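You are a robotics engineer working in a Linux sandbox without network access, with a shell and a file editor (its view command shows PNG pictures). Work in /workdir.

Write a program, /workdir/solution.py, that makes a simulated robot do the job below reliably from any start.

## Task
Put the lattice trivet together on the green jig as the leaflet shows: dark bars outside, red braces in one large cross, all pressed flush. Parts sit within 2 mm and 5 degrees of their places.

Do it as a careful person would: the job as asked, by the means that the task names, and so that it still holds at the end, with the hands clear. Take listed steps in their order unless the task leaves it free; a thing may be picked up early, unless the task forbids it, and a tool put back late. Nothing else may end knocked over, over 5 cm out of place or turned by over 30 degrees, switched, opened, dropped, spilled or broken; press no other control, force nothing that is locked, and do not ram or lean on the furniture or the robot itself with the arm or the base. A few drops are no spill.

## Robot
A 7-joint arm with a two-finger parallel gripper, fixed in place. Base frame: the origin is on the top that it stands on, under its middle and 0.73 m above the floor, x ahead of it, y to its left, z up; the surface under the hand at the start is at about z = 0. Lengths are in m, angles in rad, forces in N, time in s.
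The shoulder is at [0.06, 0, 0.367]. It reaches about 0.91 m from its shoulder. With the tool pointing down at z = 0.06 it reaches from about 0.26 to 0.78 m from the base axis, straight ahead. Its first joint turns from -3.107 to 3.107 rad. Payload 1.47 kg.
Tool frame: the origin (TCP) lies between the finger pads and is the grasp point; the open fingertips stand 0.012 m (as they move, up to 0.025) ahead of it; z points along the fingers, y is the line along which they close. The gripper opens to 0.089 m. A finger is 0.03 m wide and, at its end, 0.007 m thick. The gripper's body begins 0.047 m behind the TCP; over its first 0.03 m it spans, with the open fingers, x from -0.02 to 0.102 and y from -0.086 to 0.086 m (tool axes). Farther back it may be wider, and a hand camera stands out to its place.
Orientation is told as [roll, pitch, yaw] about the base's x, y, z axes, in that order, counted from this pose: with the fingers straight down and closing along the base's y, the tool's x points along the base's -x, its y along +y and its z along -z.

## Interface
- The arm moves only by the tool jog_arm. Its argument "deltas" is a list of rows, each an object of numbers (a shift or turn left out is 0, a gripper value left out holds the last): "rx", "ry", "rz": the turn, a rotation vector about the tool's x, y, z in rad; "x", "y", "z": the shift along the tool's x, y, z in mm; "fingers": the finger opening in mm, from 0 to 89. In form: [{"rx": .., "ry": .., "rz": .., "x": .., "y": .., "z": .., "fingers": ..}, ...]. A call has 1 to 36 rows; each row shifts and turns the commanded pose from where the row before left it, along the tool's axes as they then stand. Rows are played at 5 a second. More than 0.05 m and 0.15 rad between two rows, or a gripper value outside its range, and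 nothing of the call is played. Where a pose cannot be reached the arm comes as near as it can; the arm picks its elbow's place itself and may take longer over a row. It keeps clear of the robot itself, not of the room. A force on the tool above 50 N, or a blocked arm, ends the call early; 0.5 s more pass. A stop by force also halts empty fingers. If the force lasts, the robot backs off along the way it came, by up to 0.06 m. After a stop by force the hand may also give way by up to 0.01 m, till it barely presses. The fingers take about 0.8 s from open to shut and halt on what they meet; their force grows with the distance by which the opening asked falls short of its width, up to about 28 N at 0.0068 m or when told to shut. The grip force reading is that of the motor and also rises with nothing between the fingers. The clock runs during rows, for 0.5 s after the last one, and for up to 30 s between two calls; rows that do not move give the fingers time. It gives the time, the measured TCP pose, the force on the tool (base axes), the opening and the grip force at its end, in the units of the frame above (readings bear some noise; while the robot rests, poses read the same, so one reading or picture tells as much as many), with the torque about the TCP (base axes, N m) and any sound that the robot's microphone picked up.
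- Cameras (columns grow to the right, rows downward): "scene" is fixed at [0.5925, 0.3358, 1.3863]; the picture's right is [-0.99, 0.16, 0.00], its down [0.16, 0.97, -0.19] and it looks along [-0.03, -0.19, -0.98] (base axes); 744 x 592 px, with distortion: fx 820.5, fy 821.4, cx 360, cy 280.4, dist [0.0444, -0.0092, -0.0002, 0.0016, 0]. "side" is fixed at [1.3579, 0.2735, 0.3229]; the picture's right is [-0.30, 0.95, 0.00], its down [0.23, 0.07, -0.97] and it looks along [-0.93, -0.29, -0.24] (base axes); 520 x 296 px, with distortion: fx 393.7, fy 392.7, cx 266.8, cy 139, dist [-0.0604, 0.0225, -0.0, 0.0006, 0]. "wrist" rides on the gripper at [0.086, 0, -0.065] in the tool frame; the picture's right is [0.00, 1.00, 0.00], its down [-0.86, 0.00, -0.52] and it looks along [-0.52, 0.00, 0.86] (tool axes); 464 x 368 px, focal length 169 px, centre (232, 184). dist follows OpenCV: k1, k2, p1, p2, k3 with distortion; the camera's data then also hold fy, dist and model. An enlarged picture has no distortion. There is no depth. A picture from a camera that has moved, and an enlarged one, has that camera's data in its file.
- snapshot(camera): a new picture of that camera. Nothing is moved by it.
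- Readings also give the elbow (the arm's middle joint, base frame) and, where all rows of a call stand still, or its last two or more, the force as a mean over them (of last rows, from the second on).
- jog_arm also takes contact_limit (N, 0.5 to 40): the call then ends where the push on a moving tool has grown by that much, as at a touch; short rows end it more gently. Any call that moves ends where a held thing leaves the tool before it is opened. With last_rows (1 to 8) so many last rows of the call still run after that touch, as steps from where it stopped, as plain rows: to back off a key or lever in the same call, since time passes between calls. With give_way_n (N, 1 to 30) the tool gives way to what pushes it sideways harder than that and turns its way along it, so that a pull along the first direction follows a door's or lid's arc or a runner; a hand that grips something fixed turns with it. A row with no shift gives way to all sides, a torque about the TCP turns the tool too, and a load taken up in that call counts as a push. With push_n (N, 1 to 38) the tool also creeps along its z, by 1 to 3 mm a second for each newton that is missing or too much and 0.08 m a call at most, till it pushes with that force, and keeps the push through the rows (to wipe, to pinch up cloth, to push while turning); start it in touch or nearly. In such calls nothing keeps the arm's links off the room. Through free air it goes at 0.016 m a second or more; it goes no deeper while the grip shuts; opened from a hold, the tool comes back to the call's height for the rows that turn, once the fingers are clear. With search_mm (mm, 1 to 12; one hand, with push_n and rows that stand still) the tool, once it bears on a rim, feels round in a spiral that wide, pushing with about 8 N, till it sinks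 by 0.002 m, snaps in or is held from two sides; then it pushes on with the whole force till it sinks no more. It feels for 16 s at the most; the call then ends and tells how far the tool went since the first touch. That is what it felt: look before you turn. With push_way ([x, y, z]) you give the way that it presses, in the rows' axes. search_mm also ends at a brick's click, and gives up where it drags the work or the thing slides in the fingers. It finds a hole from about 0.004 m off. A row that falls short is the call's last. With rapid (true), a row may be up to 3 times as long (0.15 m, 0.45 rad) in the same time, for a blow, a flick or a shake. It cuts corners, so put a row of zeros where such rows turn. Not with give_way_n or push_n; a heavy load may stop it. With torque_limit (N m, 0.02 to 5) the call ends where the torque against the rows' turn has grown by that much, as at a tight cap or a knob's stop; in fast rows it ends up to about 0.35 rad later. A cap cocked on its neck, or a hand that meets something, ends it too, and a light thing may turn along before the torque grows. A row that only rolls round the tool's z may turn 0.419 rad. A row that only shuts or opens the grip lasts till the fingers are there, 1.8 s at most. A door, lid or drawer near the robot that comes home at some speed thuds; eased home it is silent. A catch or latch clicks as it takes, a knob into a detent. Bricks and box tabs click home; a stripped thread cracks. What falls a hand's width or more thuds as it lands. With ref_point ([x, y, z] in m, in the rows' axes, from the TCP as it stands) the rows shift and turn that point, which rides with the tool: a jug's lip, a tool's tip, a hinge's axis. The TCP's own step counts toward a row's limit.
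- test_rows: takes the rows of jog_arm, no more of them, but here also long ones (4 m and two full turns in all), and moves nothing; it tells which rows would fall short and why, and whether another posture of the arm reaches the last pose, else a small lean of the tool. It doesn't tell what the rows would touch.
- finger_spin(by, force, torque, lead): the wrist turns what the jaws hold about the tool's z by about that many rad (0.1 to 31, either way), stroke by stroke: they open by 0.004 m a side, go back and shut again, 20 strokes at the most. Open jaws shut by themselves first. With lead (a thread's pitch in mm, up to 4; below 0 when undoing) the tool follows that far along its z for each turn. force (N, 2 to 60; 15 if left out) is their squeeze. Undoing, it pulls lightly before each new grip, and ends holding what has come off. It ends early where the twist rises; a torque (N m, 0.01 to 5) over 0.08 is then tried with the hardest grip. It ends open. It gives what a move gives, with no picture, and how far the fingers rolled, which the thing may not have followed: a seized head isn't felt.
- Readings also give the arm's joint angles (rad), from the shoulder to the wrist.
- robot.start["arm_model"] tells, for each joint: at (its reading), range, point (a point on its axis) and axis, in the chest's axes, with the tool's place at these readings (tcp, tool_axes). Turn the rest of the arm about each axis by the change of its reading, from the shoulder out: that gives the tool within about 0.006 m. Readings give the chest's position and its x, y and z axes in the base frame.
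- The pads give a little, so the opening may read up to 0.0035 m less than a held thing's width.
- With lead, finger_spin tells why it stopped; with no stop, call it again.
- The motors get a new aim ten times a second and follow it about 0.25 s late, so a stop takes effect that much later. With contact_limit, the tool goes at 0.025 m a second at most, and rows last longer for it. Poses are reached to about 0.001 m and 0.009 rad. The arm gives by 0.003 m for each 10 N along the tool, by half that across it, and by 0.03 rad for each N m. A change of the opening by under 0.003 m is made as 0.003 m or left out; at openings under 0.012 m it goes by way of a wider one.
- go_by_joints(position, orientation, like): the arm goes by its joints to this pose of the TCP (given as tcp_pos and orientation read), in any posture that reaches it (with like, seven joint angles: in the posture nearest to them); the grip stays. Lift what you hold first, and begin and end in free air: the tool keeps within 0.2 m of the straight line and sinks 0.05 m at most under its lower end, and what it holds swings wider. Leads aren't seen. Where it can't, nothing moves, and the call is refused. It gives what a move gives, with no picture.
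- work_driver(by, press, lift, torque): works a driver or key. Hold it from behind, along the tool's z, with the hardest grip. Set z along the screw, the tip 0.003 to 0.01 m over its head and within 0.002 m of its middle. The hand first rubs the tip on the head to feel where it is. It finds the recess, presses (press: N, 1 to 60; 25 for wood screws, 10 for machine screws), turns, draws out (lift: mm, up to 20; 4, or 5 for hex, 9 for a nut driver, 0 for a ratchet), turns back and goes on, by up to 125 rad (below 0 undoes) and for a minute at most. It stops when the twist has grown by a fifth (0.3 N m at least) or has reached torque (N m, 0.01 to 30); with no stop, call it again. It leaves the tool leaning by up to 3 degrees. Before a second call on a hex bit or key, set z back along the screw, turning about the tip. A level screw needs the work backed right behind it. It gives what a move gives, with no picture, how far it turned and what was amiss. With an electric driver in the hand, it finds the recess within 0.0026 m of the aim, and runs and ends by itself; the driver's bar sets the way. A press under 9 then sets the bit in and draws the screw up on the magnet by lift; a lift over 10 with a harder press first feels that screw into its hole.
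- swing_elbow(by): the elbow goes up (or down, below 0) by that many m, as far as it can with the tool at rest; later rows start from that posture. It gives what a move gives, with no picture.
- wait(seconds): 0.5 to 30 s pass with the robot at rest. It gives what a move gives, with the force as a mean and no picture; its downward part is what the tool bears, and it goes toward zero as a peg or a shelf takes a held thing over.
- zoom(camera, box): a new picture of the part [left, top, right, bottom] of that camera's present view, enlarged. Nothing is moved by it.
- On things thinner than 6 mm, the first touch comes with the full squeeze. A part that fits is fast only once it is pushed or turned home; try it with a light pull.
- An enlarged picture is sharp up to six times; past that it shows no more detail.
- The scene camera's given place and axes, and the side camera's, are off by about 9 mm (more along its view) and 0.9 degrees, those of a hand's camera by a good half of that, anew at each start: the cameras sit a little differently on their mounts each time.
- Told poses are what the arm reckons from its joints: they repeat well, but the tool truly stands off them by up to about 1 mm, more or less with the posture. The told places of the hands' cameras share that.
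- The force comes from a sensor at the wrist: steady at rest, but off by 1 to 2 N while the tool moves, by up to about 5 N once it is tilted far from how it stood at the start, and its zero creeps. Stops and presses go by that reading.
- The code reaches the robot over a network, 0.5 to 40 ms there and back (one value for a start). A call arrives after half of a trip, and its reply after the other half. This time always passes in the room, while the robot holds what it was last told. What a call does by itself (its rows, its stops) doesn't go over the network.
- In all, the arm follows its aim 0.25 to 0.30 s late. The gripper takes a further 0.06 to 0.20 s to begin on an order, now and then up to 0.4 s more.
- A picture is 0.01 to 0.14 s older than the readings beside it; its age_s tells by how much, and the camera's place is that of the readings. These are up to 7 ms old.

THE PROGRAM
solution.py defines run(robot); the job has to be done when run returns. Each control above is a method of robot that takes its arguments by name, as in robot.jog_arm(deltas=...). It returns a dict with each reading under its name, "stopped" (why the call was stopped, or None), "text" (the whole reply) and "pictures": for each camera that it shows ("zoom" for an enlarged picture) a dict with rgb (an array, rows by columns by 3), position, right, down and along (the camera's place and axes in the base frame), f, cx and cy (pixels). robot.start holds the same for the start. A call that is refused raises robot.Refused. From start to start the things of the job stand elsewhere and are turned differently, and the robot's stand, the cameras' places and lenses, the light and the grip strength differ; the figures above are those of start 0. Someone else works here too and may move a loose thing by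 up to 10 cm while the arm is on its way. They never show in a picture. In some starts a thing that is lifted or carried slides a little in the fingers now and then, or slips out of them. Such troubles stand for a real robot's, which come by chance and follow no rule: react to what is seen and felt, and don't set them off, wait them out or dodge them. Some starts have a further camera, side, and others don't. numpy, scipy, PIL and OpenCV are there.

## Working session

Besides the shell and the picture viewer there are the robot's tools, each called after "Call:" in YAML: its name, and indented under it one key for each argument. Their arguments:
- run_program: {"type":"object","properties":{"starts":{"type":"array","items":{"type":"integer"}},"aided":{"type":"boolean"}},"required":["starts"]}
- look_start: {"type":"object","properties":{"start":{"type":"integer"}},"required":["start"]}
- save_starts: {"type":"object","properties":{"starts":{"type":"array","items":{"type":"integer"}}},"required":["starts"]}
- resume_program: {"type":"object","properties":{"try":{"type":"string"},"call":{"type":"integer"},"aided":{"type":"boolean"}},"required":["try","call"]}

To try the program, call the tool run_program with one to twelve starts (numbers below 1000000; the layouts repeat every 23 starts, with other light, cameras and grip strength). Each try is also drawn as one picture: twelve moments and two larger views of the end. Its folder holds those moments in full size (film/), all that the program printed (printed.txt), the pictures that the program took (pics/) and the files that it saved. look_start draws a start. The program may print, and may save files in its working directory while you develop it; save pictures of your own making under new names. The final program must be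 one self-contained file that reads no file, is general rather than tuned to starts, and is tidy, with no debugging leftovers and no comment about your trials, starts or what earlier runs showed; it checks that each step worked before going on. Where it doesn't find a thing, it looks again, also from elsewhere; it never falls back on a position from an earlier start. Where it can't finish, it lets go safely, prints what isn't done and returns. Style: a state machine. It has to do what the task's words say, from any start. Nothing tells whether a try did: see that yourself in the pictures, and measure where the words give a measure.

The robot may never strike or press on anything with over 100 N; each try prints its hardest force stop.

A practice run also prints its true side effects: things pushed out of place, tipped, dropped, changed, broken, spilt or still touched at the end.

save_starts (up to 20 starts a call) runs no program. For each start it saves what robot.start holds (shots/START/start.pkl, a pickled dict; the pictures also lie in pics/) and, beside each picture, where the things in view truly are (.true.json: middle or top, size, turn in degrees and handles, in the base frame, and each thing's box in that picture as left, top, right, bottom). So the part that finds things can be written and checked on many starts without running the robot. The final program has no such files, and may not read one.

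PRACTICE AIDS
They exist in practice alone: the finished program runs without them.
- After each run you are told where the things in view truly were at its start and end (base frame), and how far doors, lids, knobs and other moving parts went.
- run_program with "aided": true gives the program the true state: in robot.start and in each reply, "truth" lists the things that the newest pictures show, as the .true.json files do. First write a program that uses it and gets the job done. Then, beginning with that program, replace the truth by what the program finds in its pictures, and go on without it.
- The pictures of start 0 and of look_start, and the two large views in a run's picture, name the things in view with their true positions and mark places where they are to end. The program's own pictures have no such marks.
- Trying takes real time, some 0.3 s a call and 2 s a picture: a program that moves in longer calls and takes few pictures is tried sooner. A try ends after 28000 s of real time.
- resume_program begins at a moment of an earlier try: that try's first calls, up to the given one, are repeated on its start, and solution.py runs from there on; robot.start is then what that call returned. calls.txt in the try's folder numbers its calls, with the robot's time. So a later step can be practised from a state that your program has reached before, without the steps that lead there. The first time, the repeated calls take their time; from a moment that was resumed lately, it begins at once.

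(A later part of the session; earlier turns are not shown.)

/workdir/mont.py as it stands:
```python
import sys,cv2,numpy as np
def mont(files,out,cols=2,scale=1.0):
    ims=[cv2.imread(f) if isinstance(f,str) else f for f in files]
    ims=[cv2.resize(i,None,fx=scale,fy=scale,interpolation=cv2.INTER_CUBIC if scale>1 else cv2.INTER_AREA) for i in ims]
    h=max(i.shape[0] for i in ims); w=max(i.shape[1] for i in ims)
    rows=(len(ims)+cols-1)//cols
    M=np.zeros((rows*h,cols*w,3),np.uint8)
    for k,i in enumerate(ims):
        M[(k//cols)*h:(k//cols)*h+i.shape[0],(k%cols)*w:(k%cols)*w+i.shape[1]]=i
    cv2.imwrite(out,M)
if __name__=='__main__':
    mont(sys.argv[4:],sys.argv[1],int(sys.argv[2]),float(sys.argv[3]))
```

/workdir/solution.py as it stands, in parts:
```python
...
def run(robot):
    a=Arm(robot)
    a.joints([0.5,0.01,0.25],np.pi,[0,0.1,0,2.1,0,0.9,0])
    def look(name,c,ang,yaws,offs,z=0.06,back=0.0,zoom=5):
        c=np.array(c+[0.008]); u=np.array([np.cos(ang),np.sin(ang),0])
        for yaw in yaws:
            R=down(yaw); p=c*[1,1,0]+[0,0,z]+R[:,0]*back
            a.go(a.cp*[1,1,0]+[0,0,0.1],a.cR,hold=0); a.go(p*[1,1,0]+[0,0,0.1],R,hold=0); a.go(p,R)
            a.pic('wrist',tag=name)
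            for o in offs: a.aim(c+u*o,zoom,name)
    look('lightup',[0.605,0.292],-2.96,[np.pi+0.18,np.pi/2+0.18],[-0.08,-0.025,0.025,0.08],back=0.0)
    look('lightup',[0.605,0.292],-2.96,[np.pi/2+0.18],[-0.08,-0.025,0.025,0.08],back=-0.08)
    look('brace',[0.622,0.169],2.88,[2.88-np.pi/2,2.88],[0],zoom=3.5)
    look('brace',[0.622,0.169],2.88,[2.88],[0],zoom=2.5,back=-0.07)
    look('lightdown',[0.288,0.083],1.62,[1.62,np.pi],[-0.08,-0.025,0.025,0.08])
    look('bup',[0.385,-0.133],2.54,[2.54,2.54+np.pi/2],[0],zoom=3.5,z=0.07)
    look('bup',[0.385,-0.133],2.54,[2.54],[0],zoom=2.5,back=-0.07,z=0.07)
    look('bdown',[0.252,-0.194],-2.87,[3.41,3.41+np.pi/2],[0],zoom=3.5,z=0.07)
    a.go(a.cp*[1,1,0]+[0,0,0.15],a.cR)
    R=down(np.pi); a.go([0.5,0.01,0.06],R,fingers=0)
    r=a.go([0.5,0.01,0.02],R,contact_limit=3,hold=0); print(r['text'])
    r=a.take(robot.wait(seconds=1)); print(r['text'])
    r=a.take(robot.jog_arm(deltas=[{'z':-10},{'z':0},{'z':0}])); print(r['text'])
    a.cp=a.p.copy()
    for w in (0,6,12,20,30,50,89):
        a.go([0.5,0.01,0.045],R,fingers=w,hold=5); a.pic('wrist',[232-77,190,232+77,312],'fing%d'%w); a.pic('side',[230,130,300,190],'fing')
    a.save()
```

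View /workdir/pics/a.png

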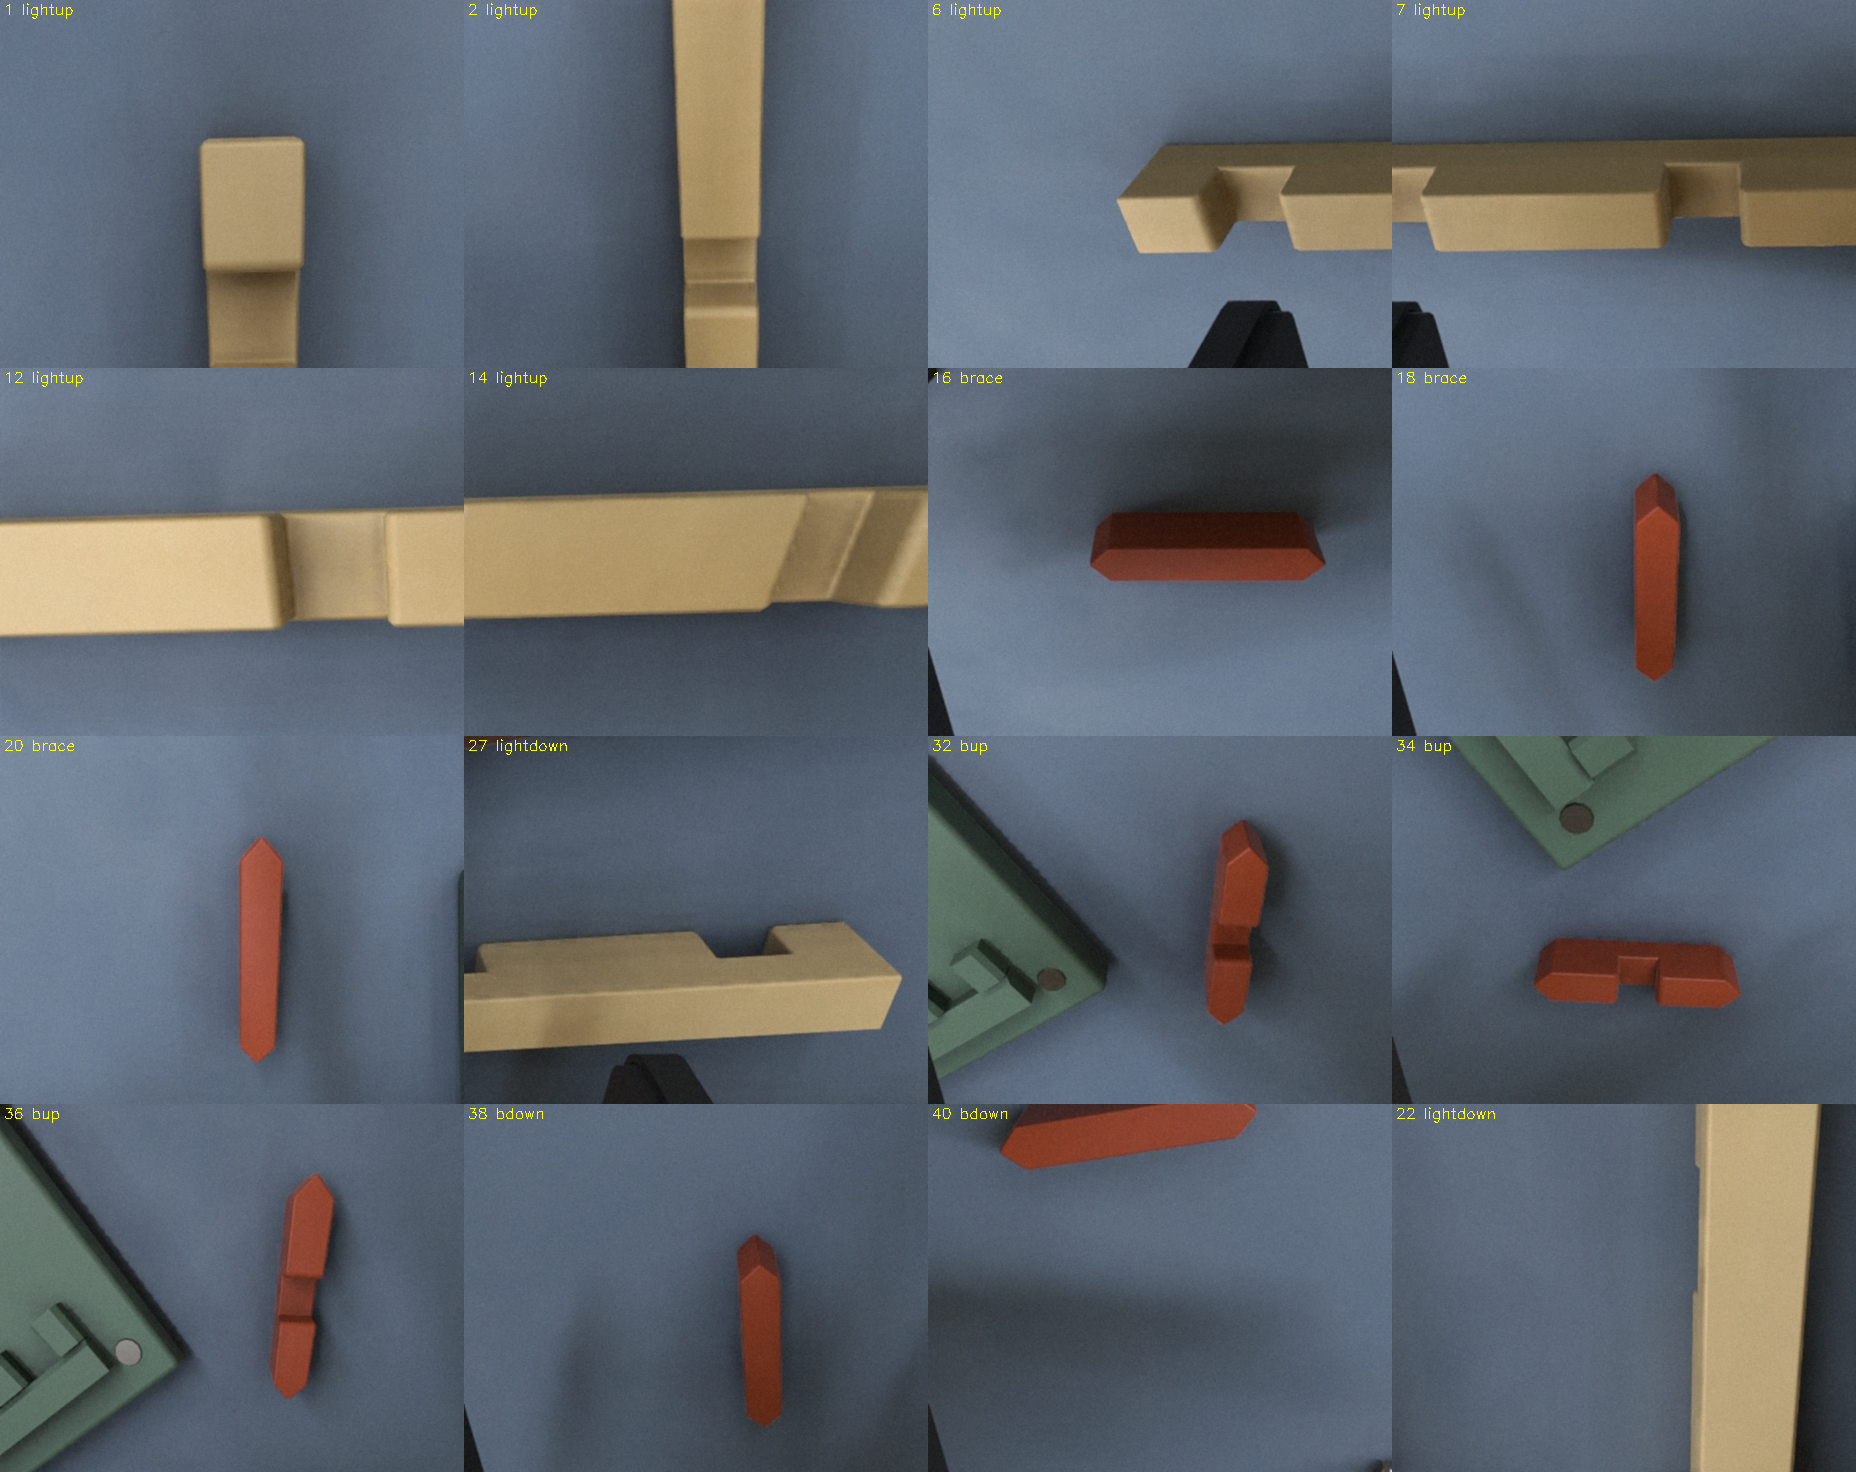

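```bash
cd /workdir; cat > geo.py <<'E'
import numpy as np, cv2, pickle, glob
from scipy.spatial.transform import Rotation as Rot
from scipy.optimize import least_squares
from scipy.ndimage import gaussian_filter1d
def prism(poly,lo,hi,axis):
    poly=np.array(poly,float); n=len(poly); ax=[i for i in range(3) if i!=axis]
    V=np.zeros((2,n,3)); V[:,:,ax]=poly; V[0,:,axis]=lo; V[1,:,axis]=hi
    E=np.concatenate([np.stack([V[0],np.roll(V[0],-1,0)],1),np.stack([V[1],np.roll(V[1],-1,0)],1),np.stack([V[0],V[1]],1)])
    d=np.roll(poly,-1,0)-poly; N=np.zeros((n+2,3)); N[:n,ax[0]]=d[:,1]; N[:n,ax[1]]=-d[:,0]; N[n:,axis]=1
    N/=np.linalg.norm(N,axis=1)[:,None]; P=np.vstack([V[0],V[0,:1],V[1,:1]]); c=V.mean((0,1))
    N*=np.sign(((P-c)*N).sum(1))[:,None]
    return E,np.c_[N,(N*P).sum(1)]
def box(x0,x1,y0,y1,z0,z1): return prism([(x0,y0),(x1,y0),(x1,y1),(x0,y1)],z0,z1,2)
class Shape:
    def __init__(s,solids):
        s.E=np.concatenate([e for e,_ in solids]); k=max(len(p) for _,p in solids)
        s.P=np.array([np.vstack([p]+[p[-1:]]*(k-len(p))) for _,p in solids])
    def cast(s,o,D):
        den=np.einsum('nj,skj->nsk',D,s.P[...,:3]); num=s.P[...,3]-s.P[...,:3]@o
        den[np.abs(den)<1e-12]=1e-12; t=num/den
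        a=np.where(den<0,t,-np.inf); k=a.argmax(2); t0=a.max(2); t1=np.where(den>0,t,np.inf).min(2)
        t0[(t0>t1)|(t0<0)]=np.inf; j=t0.argmin(1); i=np.arange(len(D))
        return t0[i,j],s.P[j,k[i,j],:3]
def pose(t,rv): 
    T=np.eye(4); T[:3,:3]=Rot.from_rotvec(rv).as_matrix(); T[:3,3]=t; return T
def app(T,X): return X@T[:3,:3].T+T[:3,3]
def camT(v):
    T=np.eye(4); M=np.c_[v['right'],v['down'],v['along']]; U,_,Vt=np.linalg.svd(M); T[:3,:3]=U@Vt; T[:3,3]=np.array(v['position'])*1000; return T
def proj(v,Xc,fs=1): return np.c_[v['cx']-.5+v['f']*fs*Xc[:,0]/Xc[:,2],v['cy']-.5+v['f']*fs*Xc[:,1]/Xc[:,2]]
def rays(v,uv): return np.c_[(uv[:,0]+.5-v['cx'])/v['f'],(uv[:,1]+.5-v['cy'])/v['f'],np.ones(len(uv))]
def cast(bodies,D):
    best=np.full(len(D),np.inf); N=np.zeros((len(D),3)); B=np.full(len(D),-1)
    for i,(sh,T) in enumerate(bodies):
        R=T[:3,:3]; t,n=sh.cast(-R.T@T[:3,3],D@R); m=t<best; best[m]=t[m]; N[m]=n[m]@R.T; B[m]=i
    return best,N,B
def samples(v,bodies,k,step=3.,gap=1.5):
    sh,T=bodies[k]; L=np.linalg.norm(sh.E[:,1]-sh.E[:,0],axis=1); ei=[];fr=[]
    for i,l in enumerate(L):
        n=int(l/step+0.3)
        if l>2.5: n=max(n,1); ei+=[i]*n; fr+=list((np.arange(n)+.5)/n)
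    ei=np.array(ei); fr=np.array(fr); X=sh.E[ei,0]+(sh.E[ei,1]-sh.E[ei,0])*fr[:,None]; d=(sh.E[ei,1]-sh.E[ei,0])/L[ei,None]
    Xc=app(T,X); uv=proj(v,Xc); tg=proj(v,app(T,X+d))-uv; sc=np.linalg.norm(tg,axis=1); tg/=sc[:,None]+1e-9
    h,w=v['rgb'].shape[:2]; ok=(Xc[:,2]>10)&(uv[:,0]>8)&(uv[:,0]<w-8)&(uv[:,1]>8)&(uv[:,1]<h-8)&(sc>0.3*v['f']/Xc[:,2])
    ei,fr,Xc,uv,tg,sc=[a[ok] for a in (ei,fr,Xc,uv,tg,sc)]
    if len(ei)==0: return None
    nr=np.c_[-tg[:,1],tg[:,0]]
    ta,Na,Ba=cast(bodies,rays(v,uv+nr*.15)); tb,Nb,Bb=cast(bodies,rays(v,uv-nr*.15))
    near=np.minimum(ta,tb); 
    with np.errstate(invalid='ignore'):
        ok=(np.abs(near-Xc[:,2])<0.6)&((Ba!=Bb)|((Na*Nb).sum(1)<.95)|(np.abs(ta-tb)>2))
    return dict(ei=ei[ok],fr=fr[ok],uv=uv[ok],nr=nr[ok],tg=tg[ok],sc=sc[ok],z=Xc[ok,2],sil=(Ba!=Bb)[ok],Ba=Ba[ok],Bb=Bb[ok])
def search(v,S,rng,thr=1.2):
    img=v['rgb'].astype(np.float32); px=v['f']/S['z']; r=int(np.clip(np.median(px)*rng,3,60)); t=np.arange(-r-4,r+5.)
    s=np.linspace(-1,1,7)[None,:,None,None]*S['sc'][:,None,None,None]
    P=(S['uv'][:,None,None]+S['nr'][:,None,None]*t[None,None,:,None]+S['tg'][:,None,None]*s).astype(np.float32)
    n=len(P); pr=cv2.remap(img,P[...,0].reshape(n,-1),P[...,1].reshape(n,-1),cv2.INTER_LINEAR,borderMode=cv2.BORDER_REPLICATE).reshape(n,7,-1,3).mean(1)
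    g=np.linalg.norm(gaussian_filter1d(pr,1.,axis=1,order=1),axis=2)
    pk=(g[:,1:-1]>=g[:,:-2])&(g[:,1:-1]>g[:,2:])&(g[:,1:-1]>thr); sc=np.where(pk,np.sqrt(g[:,1:-1])*np.exp(-.5*(t[1:-1]/(r*.6))**2),0); sc[:,:3]=0; sc[:,-3:]=0
    j=sc.argmax(1)+1; i=np.arange(n); a,b,c=g[i,j-1],g[i,j],g[i,j+1]; off=t[j]+.5*(a-c)/(a-2*b+c-1e-9)
    S['m']=S['uv']+S['nr']*off[:,None]; S['off']=off/px; S['g']=b
    ok=sc.max(1)>0
    return {k:x[ok] for k,x in S.items()}
def draw(v,Ss,key='uv',sc=1):
    im=cv2.resize(v['rgb'][:,:,::-1],None,fx=sc,fy=sc,interpolation=cv2.INTER_CUBIC)
    for S in Ss:
        if S is None: continue
        for p,t,l in zip(S[key],S['tg'],S['sc']): cv2.line(im,tuple((((p-t*l*.6+.5)*sc-.5)*16).astype(int)),tuple((((p+t*l*.6+.5)*sc-.5)*16).astype(int)),(0,255,255),1,cv2.LINE_AA,4)
    return im
def load(n): return pickle.load(open(glob.glob(f'/workdir/runs/{n}*')[0]+'/log.pkl','rb'))
MOUNT=np.eye(4); MOUNT[:3,:3]=np.c_[[0,1,0],[-0.8557,0,-0.5175],[-0.5175,0,0.8557]]; MOUNT[:3,3]=[86,0,-65]
E
cat > cal0.py <<'E'
from geo import *
L=load('006')
for i in (0,5,10,20,25,35):
    v=L[i]; Tt=np.eye(4); Tt[:3,:3]=v['R']; Tt[:3,3]=v['tcp']*1000
    M=np.linalg.inv(Tt)@camT(v); print(i,M[:3,3].round(2),M[:3,2].round(4),M[:3,0].round(4))
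# screws
obs=[]
for i in range(44):
    v=L[i]
    if v['tag'] not in('corner','railside','rail'): continue
    T=camT(v); im=cv2.GaussianBlur(v['rgb'].astype(np.float32),(0,0),1.2)
    m=((im[...,0]>im[...,1]*.97)&(im[...,0]<im[...,1]*1.3)&(im[...,1]>35)).astype(np.uint8); n,lab,st,ce=cv2.connectedComponentsWithStats(m)
    for j in range(1,n):
        if st[j,4]<120 or st[j,4]>8000: continue
        d=T[:3,:3]@rays(v,ce[j:j+1])[0]; X=T[:3,3]+d*(12-T[2,3])/d[2]; q=np.abs(X[:2]-[500,11])
        cs,_=cv2.findContours((lab==j).astype(np.uint8),0,1); e=cv2.fitEllipse(cs[0]); fill=st[j,4]/(np.pi/4*e[1][0]*e[1][1])
        if abs(q[0]-108)<12 and abs(q[1]-98)<12: print(i,X.round(1),st[j,4],round(fill,2)); obs.append((i,ce[j],np.sign(X[:2]-[500,11])))
def res(x):
    C=pose(x[:3],x[3:6]); J=pose(x[6:9],[0,0,x[9]]); r=[]
    for i,c,s in obs:
        v=L[i]; Xc=app(np.linalg.inv(camT(v)@C)@J,np.array([[s[0]*x[10],s[1]*x[11],0]])); r+=list((proj(v,Xc)[0]-c)*Xc[0,2]/v['f'])
    return np.r_[r,(x[8]-12)*1]
s=least_squares(res,[0,0,0,0,0,0,500,11,12,0,108,98],loss='soft_l1',f_scale=.3); print(s.x.round(4)); print(s.fun.round(2))
E
python3 cal0.py
```

```text
0 [ 86.1   -0.89 -64.5 ] [-0.5165 -0.0011  0.8563] [-6.e-04  1.e+00  9.e-04]
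5 [ 87.57  -0.13 -64.68] [-5.164e-01  5.000e-04  8.564e-01] [-4.e-04  1.e+00 -8.e-04]
10 [ 86.54   1.23 -64.77] [-5.161e-01  1.000e-04  8.565e-01] [-3.e-04  1.e+00 -4.e-04]
20 [ 85.2   0.1 -64.7] [-5.172e-01  3.000e-04  8.559e-01] [ 1.e-04  1.e+00 -4.e-04]
25 [ 85.99   1.01 -64.91] [-5.166e-01 -1.000e-04  8.562e-01] [5.e-04 1.e+00 4.e-04]
35 [ 86.13  -1.16 -64.53] [-5.168e-01 -7.000e-04  8.561e-01] [-1.1e-03  1.0e+00  1.0e-04]
3 [389.6  98.6  12. ] 217 1.11
6 [611.2 103.3  12. ] 1766 1.04
7 [613.  -98.8  12. ] 124 1.13
8 [394.6 100.7  12. ] 1576 1.04
11 [610.4 107.7  12. ] 329 1.09
12 [611.5 -93.   12. ] 151 1.1
14 [395.8 -95.2  12. ] 1045 0.99
16 [605.6 100.7  12. ] 737 1.06
18 [390.   98.2  12. ] 132 1.15
21 [603.1 106.5  12. ] 190 1.09
23 [387.  104.9  12. ] 170 1.07
26 [607.6 109.1  12. ] 184 1.1
27 [608.9 -91.6  12. ] 311 1.09
28 [390.8 107.2  12. ] 1166 1.02
31 [603.5 104.4  12. ] 624 0.99
39 [605.6 100.8  12. ] 3238 0.95
43 [610.7 101.7  12. ] 4847 1.02
[-2.072100e+00 -2.288800e+00 -5.970000e-01 -3.100000e-03 -1.020000e-02
  5.700000e-03  4.999188e+02  3.233100e+00  1.200270e+01  2.000000e-04
  1.079389e+02  1.003341e+02]
[-0.1   0.01  0.19 -0.06  0.19 -0.26 -0.12 -0.07  0.27  0.03  0.08 -0.05
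 -0.06  0.05 -0.08  0.04 -0.11  0.21 -0.12 -0.36  0.13 -0.05 -0.27  0.09
 -0.29  0.09 -0.08  0.32  0.68 -0.46  0.2   0.68 -0.14 -0.06  0.  ]
```

```bash
cd /workdir; cat > cal1.py <<'E'
from geo import *
from mont import mont
L=[v for v in load('006')[:44]]
names='px py pz rx0 rx1 ry rh rc bx0 bx1 bh bc pitch sw ey'.split()
g0=dict(px=116,py=107,pz=12,rx0=96.5,rx1=106,ry=92,rh=6,rc=1.5,bx0=85,bx1=95.5,bh=6,bc=1.5,pitch=50,sw=12.6,ey=91.5)
def jig(g):
    g=type('G',(),g); S=[box(-g.px,g.px,-g.py,g.py,-g.pz,0)]
    for s in (1,-1):
        S.append(prism([(s*g.rx0,0),(s*g.rx1,0),(s*g.rx1,g.rh),(s*(g.rx0+g.rc),g.rh),(s*g.rx0,g.rh-g.rc)],-g.ry,g.ry,1))
        ys=[-g.ey]+[c*g.pitch+e*g.sw/2 for c in(-1.5,-.5,.5,1.5) for e in(-1,1)]+[g.ey]
        for a,b in zip(ys[::2],ys[1::2]):
            S.append(prism([(a,0),(b,0),(b,g.bh-g.bc),(b-g.bc,g.bh),(a+g.bc,g.bh),(a,g.bh-g.bc)],s*g.bx0,s*g.bx1,0))
    return Shape(S)
FING=Shape([box(-19,19,s*43,s*62,-50,14) for s in(1,-1)]+[box(-30,25,-90,90,-100,-25)])
keys=sorted({tuple(v['tcp']) for v in L}); vi=[keys.index(tuple(v['tcp'])) for v in L]
def unpack(x): return pose(x[:3],x[3:6]/100),pose(x[6:9],[0,0,x[9]/100]),dict(zip(names,x[10:10+len(names)])),x[11+len(names):].reshape(-1,6),1+x[10+len(names)]/100
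x=np.r_[-2.07,-2.29,-.6,-.31,-1.02,.57,499.9,3.23,12,.02,[g0[n] for n in names],0,np.zeros(6*len(keys))]; x0=x.copy()
def toc(i,C,D): return np.linalg.inv(CT[i]@C@pose(D[vi[i],:3],D[vi[i],3:]/100))
CT=[camT(v) for v in L]
for rng in (2.5,1.5,1,.6,.5):
    C,J,g,D,fs=unpack(x); sh=jig(g); M=[]
    for i,v in enumerate(L):
        S=samples(v,[(sh,toc(i,C,D)@J),(FING,np.linalg.inv(MOUNT@C))],0,step=4)
        M.append(search(v,S,rng) if S is not None and len(S['ei']) and v['tag']!='jig' else None)
    def res(x):
        C,J,g,D,fs=unpack(x); E=jig(g).E; r=[]
        for i,(v,S) in enumerate(zip(L,M)):
            if S is None: continue
            X=E[S['ei'],0]+(E[S['ei'],1]-E[S['ei'],0])*S['fr'][:,None]
            r.append(((proj(v,app(toc(i,C,D)@J,X),fs)-S['m'])*S['nr']).sum(1)*S['z']/v['f'])
        return np.concatenate(r+[D.ravel()*.4,[(x[8]-12)*10,x[10+len(names)]*10],(x-x0)[10:10+len(names)]*.02])
    s=least_squares(res,x,loss='cauchy',f_scale=rng/5,max_nfev=12); x=s.x; print(rng,np.median(np.abs(s.fun)).round(3),x[:10].round(2),{k:float(round(a,2)) for k,a in unpack(x)[2].items()})
print(unpack(x)[3].round(2),unpack(x)[4])
C,J,g,D,fs=unpack(x); sh=jig(g); pickle.dump(C,open('C0.pkl','wb'))
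mont([draw(L[i],[samples(L[i],[(sh,toc(i,C,D)@J),(FING,np.linalg.inv(MOUNT@C))],0)]) for i in (1,3,6,8,36,39,41,43)],'pics/a.png',4,1)
E
time python3 cal1.py
```

```text
2.5 0.307 [-2.6600e+00 -2.0900e+00 -2.6900e+00 -2.6000e-01 -5.3000e-01  1.5000e-01
  4.9999e+02  3.2000e+00  1.2000e+01  6.7000e-01] {'px': 116.69, 'py': 108.73, 'pz': 14.4, 'rx0': 98.28, 'rx1': 108.88, 'ry': 94.53, 'rh': 5.07, 'rc': 0.21, 'bx0': 85.82, 'bx1': 96.88, 'bh': 7.17, 'bc': 1.05, 'pitch': 50.23, 'sw': 13.07, 'ey': 92.34}
1.5 0.233 [ -1.82  -3.22  -3.37  -0.7   -1.28   1.27 499.92   3.12  12.    -0.71] {'px': 115.36, 'py': 108.12, 'pz': 12.0, 'rx0': 97.41, 'rx1': 108.14, 'ry': 93.86, 'rh': 5.14, 'rc': 0.16, 'bx0': 84.94, 'bx1': 96.03, 'bh': 7.68, 'bc': 0.68, 'pitch': 49.7, 'sw': 13.32, 'ey': 91.43}
1 0.286 [-2.0300e+00 -3.3000e+00 -3.2300e+00 -7.2000e-01 -1.0300e+00  9.8000e-01
  4.9991e+02  3.2900e+00  1.1700e+01 -3.7000e-01] {'px': 115.39, 'py': 108.98, 'pz': 12.0, 'rx0': 97.64, 'rx1': 108.58, 'ry': 94.02, 'rh': 5.37, 'rc': 0.07, 'bx0': 85.06, 'bx1': 96.0, 'bh': 8.39, 'bc': 0.54, 'pitch': 49.72, 'sw': 13.36, 'ey': 91.39}
0.6 0.197 [  -4.18  142.57 -247.54   -1.17    0.56   -1.39  500.04    3.3   295.29
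    2.41] {'px': 114.87, 'py': 109.13, 'pz': 12.0, 'rx0': 97.48, 'rx1': 108.34, 'ry': 93.99, 'rh': 5.89, 'rc': 0.03, 'bx0': 84.98, 'bx1': 95.82, 'bh': 8.79, 'bc': 0.41, 'pitch': 49.61, 'sw': 13.38, 'ey': 91.14}
0.5 0.198 [  -6.56  138.11 -240.13   -0.91    2.71   -4.97  500.36    3.06  284.43
    6.54] {'px': 116.29, 'py': 111.04, 'pz': 12.0, 'rx0': 98.61, 'rx1': 109.71, 'ry': 95.74, 'rh': 6.03, 'rc': 0.01, 'bx0': 85.99, 'bx1': 97.0, 'bh': 9.0, 'bc': 0.4, 'pitch': 50.33, 'sw': 13.48, 'ey': 92.39}
[[-0.03  0.08 -0.06  0.08 -0.15  0.15]
 [-0.05 -0.42 -2.35 -0.32  0.27  0.02]
 [-2.07  0.26  0.53  0.61  1.13 -0.1 ]
 [-0.06 -0.82  1.26 -0.57  0.6  -0.09]
 [ 0.38  0.16  0.36 -0.19 -0.06  0.02]
 [-2.31 14.74  4.77 13.55 -0.29  0.05]
 [ 3.21 -0.14 -0.24  0.24 -1.4   0.04]
 [-1.5  -0.12 -0.02  0.02  0.95 -0.04]
 [ 4.14 -0.06 -2.17  1.45 -4.41 -2.52]] 1.0001679186619836
real	0m13.770s
user	0m18.764s
sys	0m0.147s
```

View /workdir/pics/a.png

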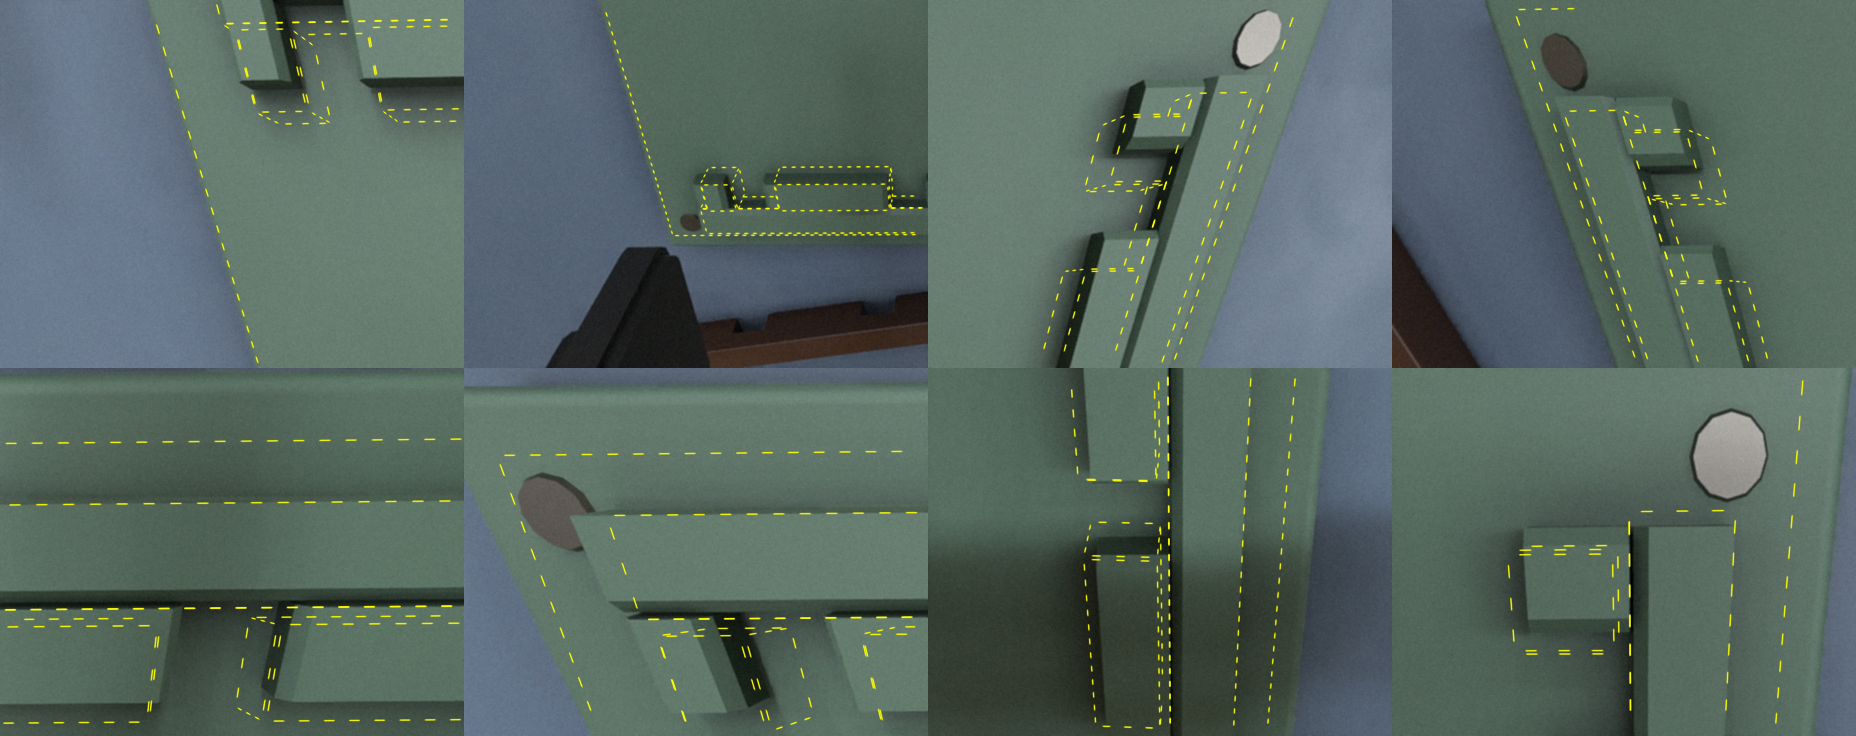

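```bash
cd /workdir; cat > t.py <<'E'
from geo import *
L=load('006'); C=pose([-2.07,-2.29,-.6],[-.0031,-.0102,.0057]); Ji=np.linalg.inv(pose([499.92,3.23,11],[0,0,.0002]))
def ray(i,u,v):
    T=Ji@camT(L[i])@C; return T[:3,3],T[:3,:3]@rays(L[i],np.array([[u,v]],float))[0]
def bp(i,u,v,z): o,d=ray(i,u,v); return (o+d*(z-o[2])/d[2]).round(2)
def tri(*a):
    A=np.zeros((3,3));b=np.zeros(3)
    for i,u,v in a:
        o,d=ray(i,u,v); d=d/np.linalg.norm(d); P=np.eye(3)-np.outer(d,d); A+=P;b+=P@o
    return np.linalg.solve(A,b).round(2)
print('rail outer',tri((43,342,158),(6,338,76),(39,106,147)))
print('rail cham top',tri((43,256,158),(6,290,75),(39,146,234)))
print('block top',tri((43,132,177),(6,215,87)))
for n,p in dict(railcb=(242,158),b0=(132,177),b1=(237,177),b2=(136,251),bc=(132,159),bc2=(136,264)).items(): print(n,bp(43,*p,6),bp(43,*p,4.5))
print(bp(43,453,32,0),bp(39,10,130,0),bp(39,200,18,0))
for p in [(182,239),(160,335),(296,236),(278,333),(262,318)]: print(bp(36,*p,6),bp(36,*p,0))
E
python3 t.py
```

```text
rail outer [108.43  94.2    5.94]
rail cham top [99.79 94.33  5.78]
block top [87.26 92.92  5.23]
railcb [98.47 94.32  6.  ] [98.47 94.27  4.5 ]
b0 [87.42 92.78  6.  ] [87.25 92.7   4.5 ]
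b1 [97.96 92.67  6.  ] [97.96 92.59  4.5 ]
b2 [87.34 85.97  6.  ] [87.18 85.79  4.5 ]
bc [87.53 94.35  6.  ] [87.37 94.3   4.5 ]
bc2 [87.26 84.72  6.  ] [87.09 84.52  4.5 ]
[119.37 104.73   0.  ] [109.67 109.14   0.  ] [119.97  83.62   0.  ]
[ 98.14 -19.18   6.  ] [ 96.88 -21.08   0.  ]
[ 87.35 -18.4    6.  ] [ 85.42 -20.26   0.  ]
[ 98.37 -31.64   6.  ] [ 97.12 -34.31   0.  ]
[ 87.5 -32.1   6. ] [ 85.58 -34.81   0.  ]
[ 89.28 -29.86   6.  ] [ 87.47 -32.43   0.  ]
```

```bash
cd /workdir; sed -i 's/^g0=.*/g0=dict(px=120,py=109,pz=10,rx0=98.3,rx1=108.3,ry=94.3,rh=6,rc=1.5,bx0=87.3,bx1=98,bh=6,bc=1.5,pitch=52,sw=12.6,ey=94.3)/; s/3.23,12,.02/3.23,11,.02/; s/for rng in (2.5,1.5,1,.6,.5)/for rng in (1.2,.8,.6,.5,.4)/; s/(x\[8\]-12)\*10/(x[8]-11)*.3/' cal1.py; sed -i 's/^from mont import mont/from mont import mont; np.set_printoptions(suppress=True,linewidth=150)/' cal1.py; python3 cal1.py
```

```text
1.2 0.065 [ -2.4   -2.57  -0.2   -0.34  -0.71   0.3  500.09   3.1   11.     0.42] {'px': 118.86, 'py': 108.71, 'pz': 10.0, 'rx0': 98.03, 'rx1': 108.1, 'ry': 93.89, 'rh': 6.02, 'rc': 1.53, 'bx0': 87.04, 'bx1': 97.68, 'bh': 5.93, 'bc': 1.5, 'pitch': 51.91, 'sw': 12.48, 'ey': 93.89}
0.8 0.063 [ -2.44  -2.69   0.06  -0.36  -0.65   0.2  500.03   3.07  11.     0.55] {'px': 118.52, 'py': 108.47, 'pz': 10.0, 'rx0': 97.85, 'rx1': 107.91, 'ry': 93.7, 'rh': 5.95, 'rc': 1.52, 'bx0': 86.85, 'bx1': 97.47, 'bh': 5.9, 'bc': 1.49, 'pitch': 51.8, 'sw': 12.46, 'ey': 93.68}
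0.6 0.062 [ -2.38  -2.62   0.26  -0.32  -0.7    0.25 500.04   3.14  11.     0.48] {'px': 118.32, 'py': 108.35, 'pz': 10.0, 'rx0': 97.78, 'rx1': 107.84, 'ry': 93.64, 'rh': 5.86, 'rc': 1.52, 'bx0': 86.76, 'bx1': 97.38, 'bh': 5.87, 'bc': 1.49, 'pitch': 51.75, 'sw': 12.44, 'ey': 93.6}
0.5 0.059 [ -2.38  -2.62   0.29  -0.31  -0.7    0.2  499.92   3.17  11.     0.52] {'px': 118.25, 'py': 108.38, 'pz': 10.0, 'rx0': 97.79, 'rx1': 107.86, 'ry': 93.64, 'rh': 5.85, 'rc': 1.52, 'bx0': 86.77, 'bx1': 97.4, 'bh': 5.86, 'bc': 1.49, 'pitch': 51.75, 'sw': 12.44, 'ey': 93.59}
0.4 0.058 [ -2.37  -2.51   0.2   -0.28  -0.75   0.31 499.88   3.2   11.     0.41] {'px': 118.4, 'py': 108.5, 'pz': 10.0, 'rx0': 97.86, 'rx1': 107.94, 'ry': 93.7, 'rh': 5.86, 'rc': 1.52, 'bx0': 86.83, 'bx1': 97.48, 'bh': 5.87, 'bc': 1.49, 'pitch': 51.79, 'sw': 12.44, 'ey': 93.67}
[[-0.1  -0.16 -0.05 -0.02  0.11  0.11]
 [ 0.36  0.02  0.03  0.01 -0.03  0.02]
 [-0.06  0.29  0.05  0.03  0.05  0.03]
 [-0.08  0.09 -0.04  0.02  0.03  0.04]
 [ 0.09  0.12  0.08 -0.05 -0.08 -0.07]
 [ 0.12  8.02  1.36  7.43 -0.02  0.02]
 [ 0.03 -0.04  0.03  0.04 -0.12 -0.05]
 [-0.35 -0.35 -0.15 -0.07  0.06 -0.07]
 [ 6.68 -0.08 -0.02  0.03 -6.51 -4.01]] 1.0019973952029873
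```

View /workdir/pics/a.png

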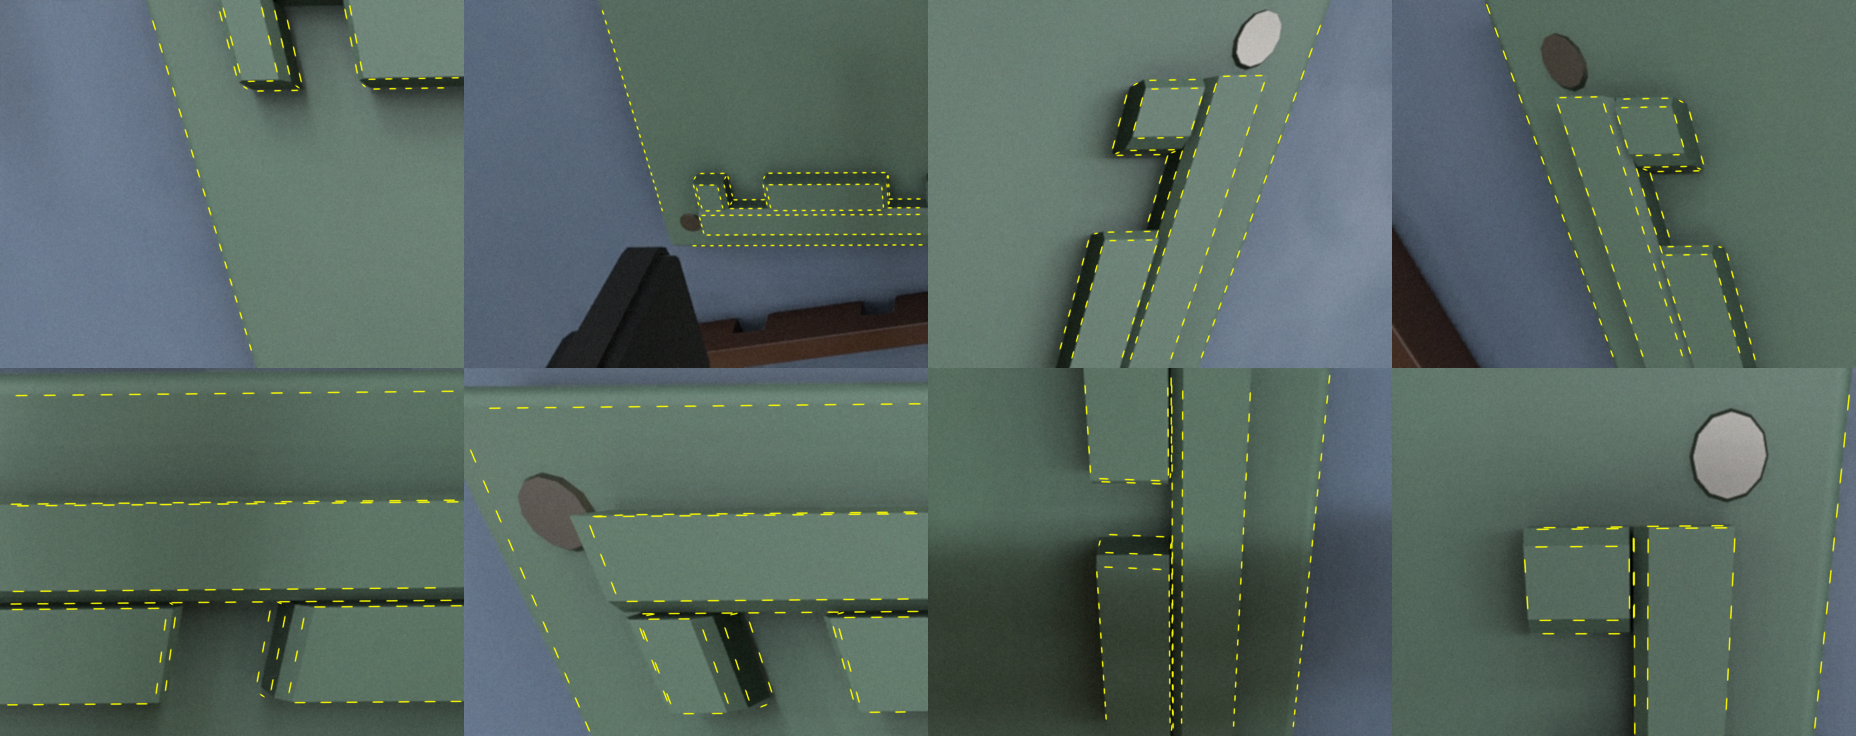

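```bash
cd /workdir; cat > cal2.py <<'E'
from geo import *
from mont import mont
import sys
np.set_printoptions(suppress=True,linewidth=150)
A=load('007'); C=pose([-2.37,-2.51,.2],[-.0028,-.0075,.0031])
FING=Shape([box(-19,19,s*41,s*62,-50,16) for s in(1,-1)]+[box(-30,25,-90,90,-100,-25)])
def bar(g,up):
    g=type('G',(),g); f=(lambda z:z) if up else (lambda z:g.h-z)
    S=[box(-g.l,g.l,-g.w,g.w,f(0),f(g.n))]; xs=[-g.l]+[c*g.pitch+e*g.nw/2 for c in(-1.5,-.5,.5,1.5) for e in(-1,1)]+[g.l]
    for i,(a,b) in enumerate(zip(xs[::2],xs[1::2])):
        S.append(prism([(x,f(z)) for x,z in [(a,g.n),(b,g.n),(b,g.h-g.c),(b-g.c,g.h),(a+g.c,g.h),(a,g.h-g.c)]],-g.w,g.w,1))
    return Shape(S)
def brace(g,up):
    g=type('G',(),g); hexa=[(g.l,0),(g.s,g.w),(-g.s,g.w),(-g.l,0),(-g.s,-g.w),(g.s,-g.w)]
    if up is None: return Shape([prism(hexa,0,g.h,2)])
    f=(lambda z:z) if up else (lambda z:g.h-z)
    return Shape([prism(hexa,f(0),f(g.n),2)]+[prism([(s*g.l,0),(s*g.s,g.w),(s*g.nw/2,g.w),(s*g.nw/2,-g.w),(s*g.s,-g.w)],f(g.n),f(g.h),2) for s in(1,-1)])
def init(L,col):
    P=[]
    for v in L:
        if v['f']>200: continue
        im=v['rgb'].astype(float); m=(im[...,0]>im[...,2]*1.3)&(im[...,0]>50)&((im[...,0]>im[...,1]*1.6)==(col=='r'))
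        n,lab,st,ce=cv2.connectedComponentsWithStats(m.astype(np.uint8)); T=camT(v)@C; best=None
        for j in range(1,n):
            if st[j,4]<100: continue
            y,x=np.nonzero(lab==j); d=rays(v,np.c_[x,y])@T[:3,:3].T; X=T[:3,3]+d*((12-T[2,3])/d[:,2:]); e=np.linalg.norm(X.mean(0)[:2]-v['tcp'][:2]*1000)
            if best is None or e<best[0]: best=(e,X)
        (cx,cy),(a,b),an=cv2.minAreaRect(best[1][:,:2].astype(np.float32)); an=np.radians(an+(90 if b>a else 0)); P.append([cx,cy,an%np.pi]); print(np.round(P[-1],2),a,b)
    return np.median(P,0)
out=[]
for tag,fn,up,g0,show in [('lightup',bar,True,dict(l=98,w=6,h=16,n=8,pitch=52,nw=12.3,c=1),(1,6,7,14)),('lightdown',bar,False,dict(l=98,w=6,h=16,n=8,pitch=52,nw=12.3,c=1),(27,)),
    ('brace',brace,None,dict(l=28,s=23,w=5,h=16),(16,18)),('bup',brace,True,dict(l=28,s=23,w=5,h=16,n=8,nw=10.5),(34,))]:
    L=[v for v in A if v['tag']==tag]; p=init(L,'r' if fn is brace else 'l'); names=list(g0)
    keys=sorted({tuple(v['tcp']) for v in L}); vi=[keys.index(tuple(v['tcp'])) for v in L]; CT=[camT(v)@C for v in L]
    x=np.r_[p[0],p[1],1,p[2]*100,list(g0.values()),np.zeros(3*len(keys))]; x0=x.copy(); n=len(names)
    def un(x): return pose(x[:3],[0,0,x[3]/100]),dict(zip(names,x[4:4+n])),x[4+n:].reshape(-1,3)
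    def toc(i,D): return np.linalg.inv(CT[i]@pose(D[vi[i]],[0,0,0]))
    for rng in (6,4,3,2,1.5,1,.8,.6,.5):
        T,g,D=un(x); sh=fn(g,up); M=[]
        for i,v in enumerate(L):
            S=samples(v,[(sh,toc(i,D)@T),(FING,np.linalg.inv(MOUNT@C))],0,step=2)
            if S is not None and rng>1.2: S={k:a[S['sil']] for k,a in S.items()}
            M.append(search(v,S,rng,thr=3 if rng>1.2 else 1.2) if S is not None and len(S['ei']) and v['f']>200 else None)
        def res(x):
            T,g,D=un(x); E=fn(g,up).E; r=[]
            for i,(v,S) in enumerate(zip(L,M)):
                if S is None: continue
                X=E[S['ei'],0]+(E[S['ei'],1]-E[S['ei'],0])*S['fr'][:,None]
                r.append(((proj(v,app(toc(i,D)@T,X))-S['m'])*S['nr']).sum(1)*S['z']/v['f'])
            r=np.concatenate(r); c=rng/4; r=np.sign(r)*c*np.sqrt(np.log1p((r/c)**2))
            return np.r_[r,D.ravel()*.5,(x-x0)[4:4+n]*(3 if rng>3 else .05)]
        s=least_squares(res,x,max_nfev=15); x=s.x
    print(tag,np.median(np.abs(s.fun)).round(3),x[:4].round(2),{k:float(round(a,2)) for k,a in un(x)[1].items()},un(x)[2].round(1).tolist())
    T,g,D=un(x)
    for j in show:
        i=[id(v) for v in L].index(id(A[j])); out.append(draw(L[i],[samples(L[i],[(fn(g,up),toc(i,D)@T)],0)]))
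mont(out,'pics/a.png',4,1)
E
python3 cal2.py
```

```text
[592.13 289.52   0.2 ] 199.78480529785156 14.083342552185059
[593.72 287.64   0.21] 198.64981079101562 23.179677963256836
[593.67 290.54   0.2 ] 198.6826934814453 12.737465858459473
lightup 0.058 [593.93 290.44  -1.42  19.57] {'l': 97.82, 'w': 5.88, 'h': 15.2, 'n': 7.05, 'pitch': 52.35, 'nw': 12.79, 'c': 1.11} [[0.0, 0.0, -0.4], [-0.2, -0.2, 0.4], [-0.1, 0.0, -0.1]]
[322.41 112.77   1.77] 9.953624725341797 104.5011215209961
[277.9   73.54   1.64] 25.143585205078125 197.75648498535156
lightdown 0.107 [301.38  89.25   2.63 164.21] {'l': 94.96, 'w': 7.7, 'h': 14.26, 'n': 10.17, 'pitch': 48.37, 'nw': 13.07, 'c': 3.48} [[0.0, -0.1, 0.1], [-0.0, 0.0, -0.1]]
[612.55 166.58   2.85] 15.246014595031738 52.620445251464844
[615.9  166.91   2.88] 10.344585418701172 59.37694549560547
[613.63 167.94   2.88] 10.001632690429688 53.64374542236328
brace 0.05 [613.71 168.18  -0.67 288.28] {'l': 27.46, 's': 22.88, 'w': 4.89, 'h': 14.88} [[0.3, 0.1, 0.3], [-0.3, 0.0, -0.2], [-0.3, 0.0, 0.0]]
[ 378.09 -145.34    2.47] 12.61373519897461 57.55797576904297
[ 378.4  -141.24    2.48] 20.417743682861328 53.49729919433594
[ 376.34 -143.9     2.49] 11.390098571777344 53.65630340576172
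bup 0.061 [ 376.46 -144.15   -0.96  248.15] {'l': 27.41, 's': 22.77, 'w': 4.88, 'h': 14.94, 'n': 6.87, 'nw': 11.17} [[0.1, 0.1, 0.0], [-0.1, -0.0, 0.0], [0.1, -0.0, -0.0]]
```

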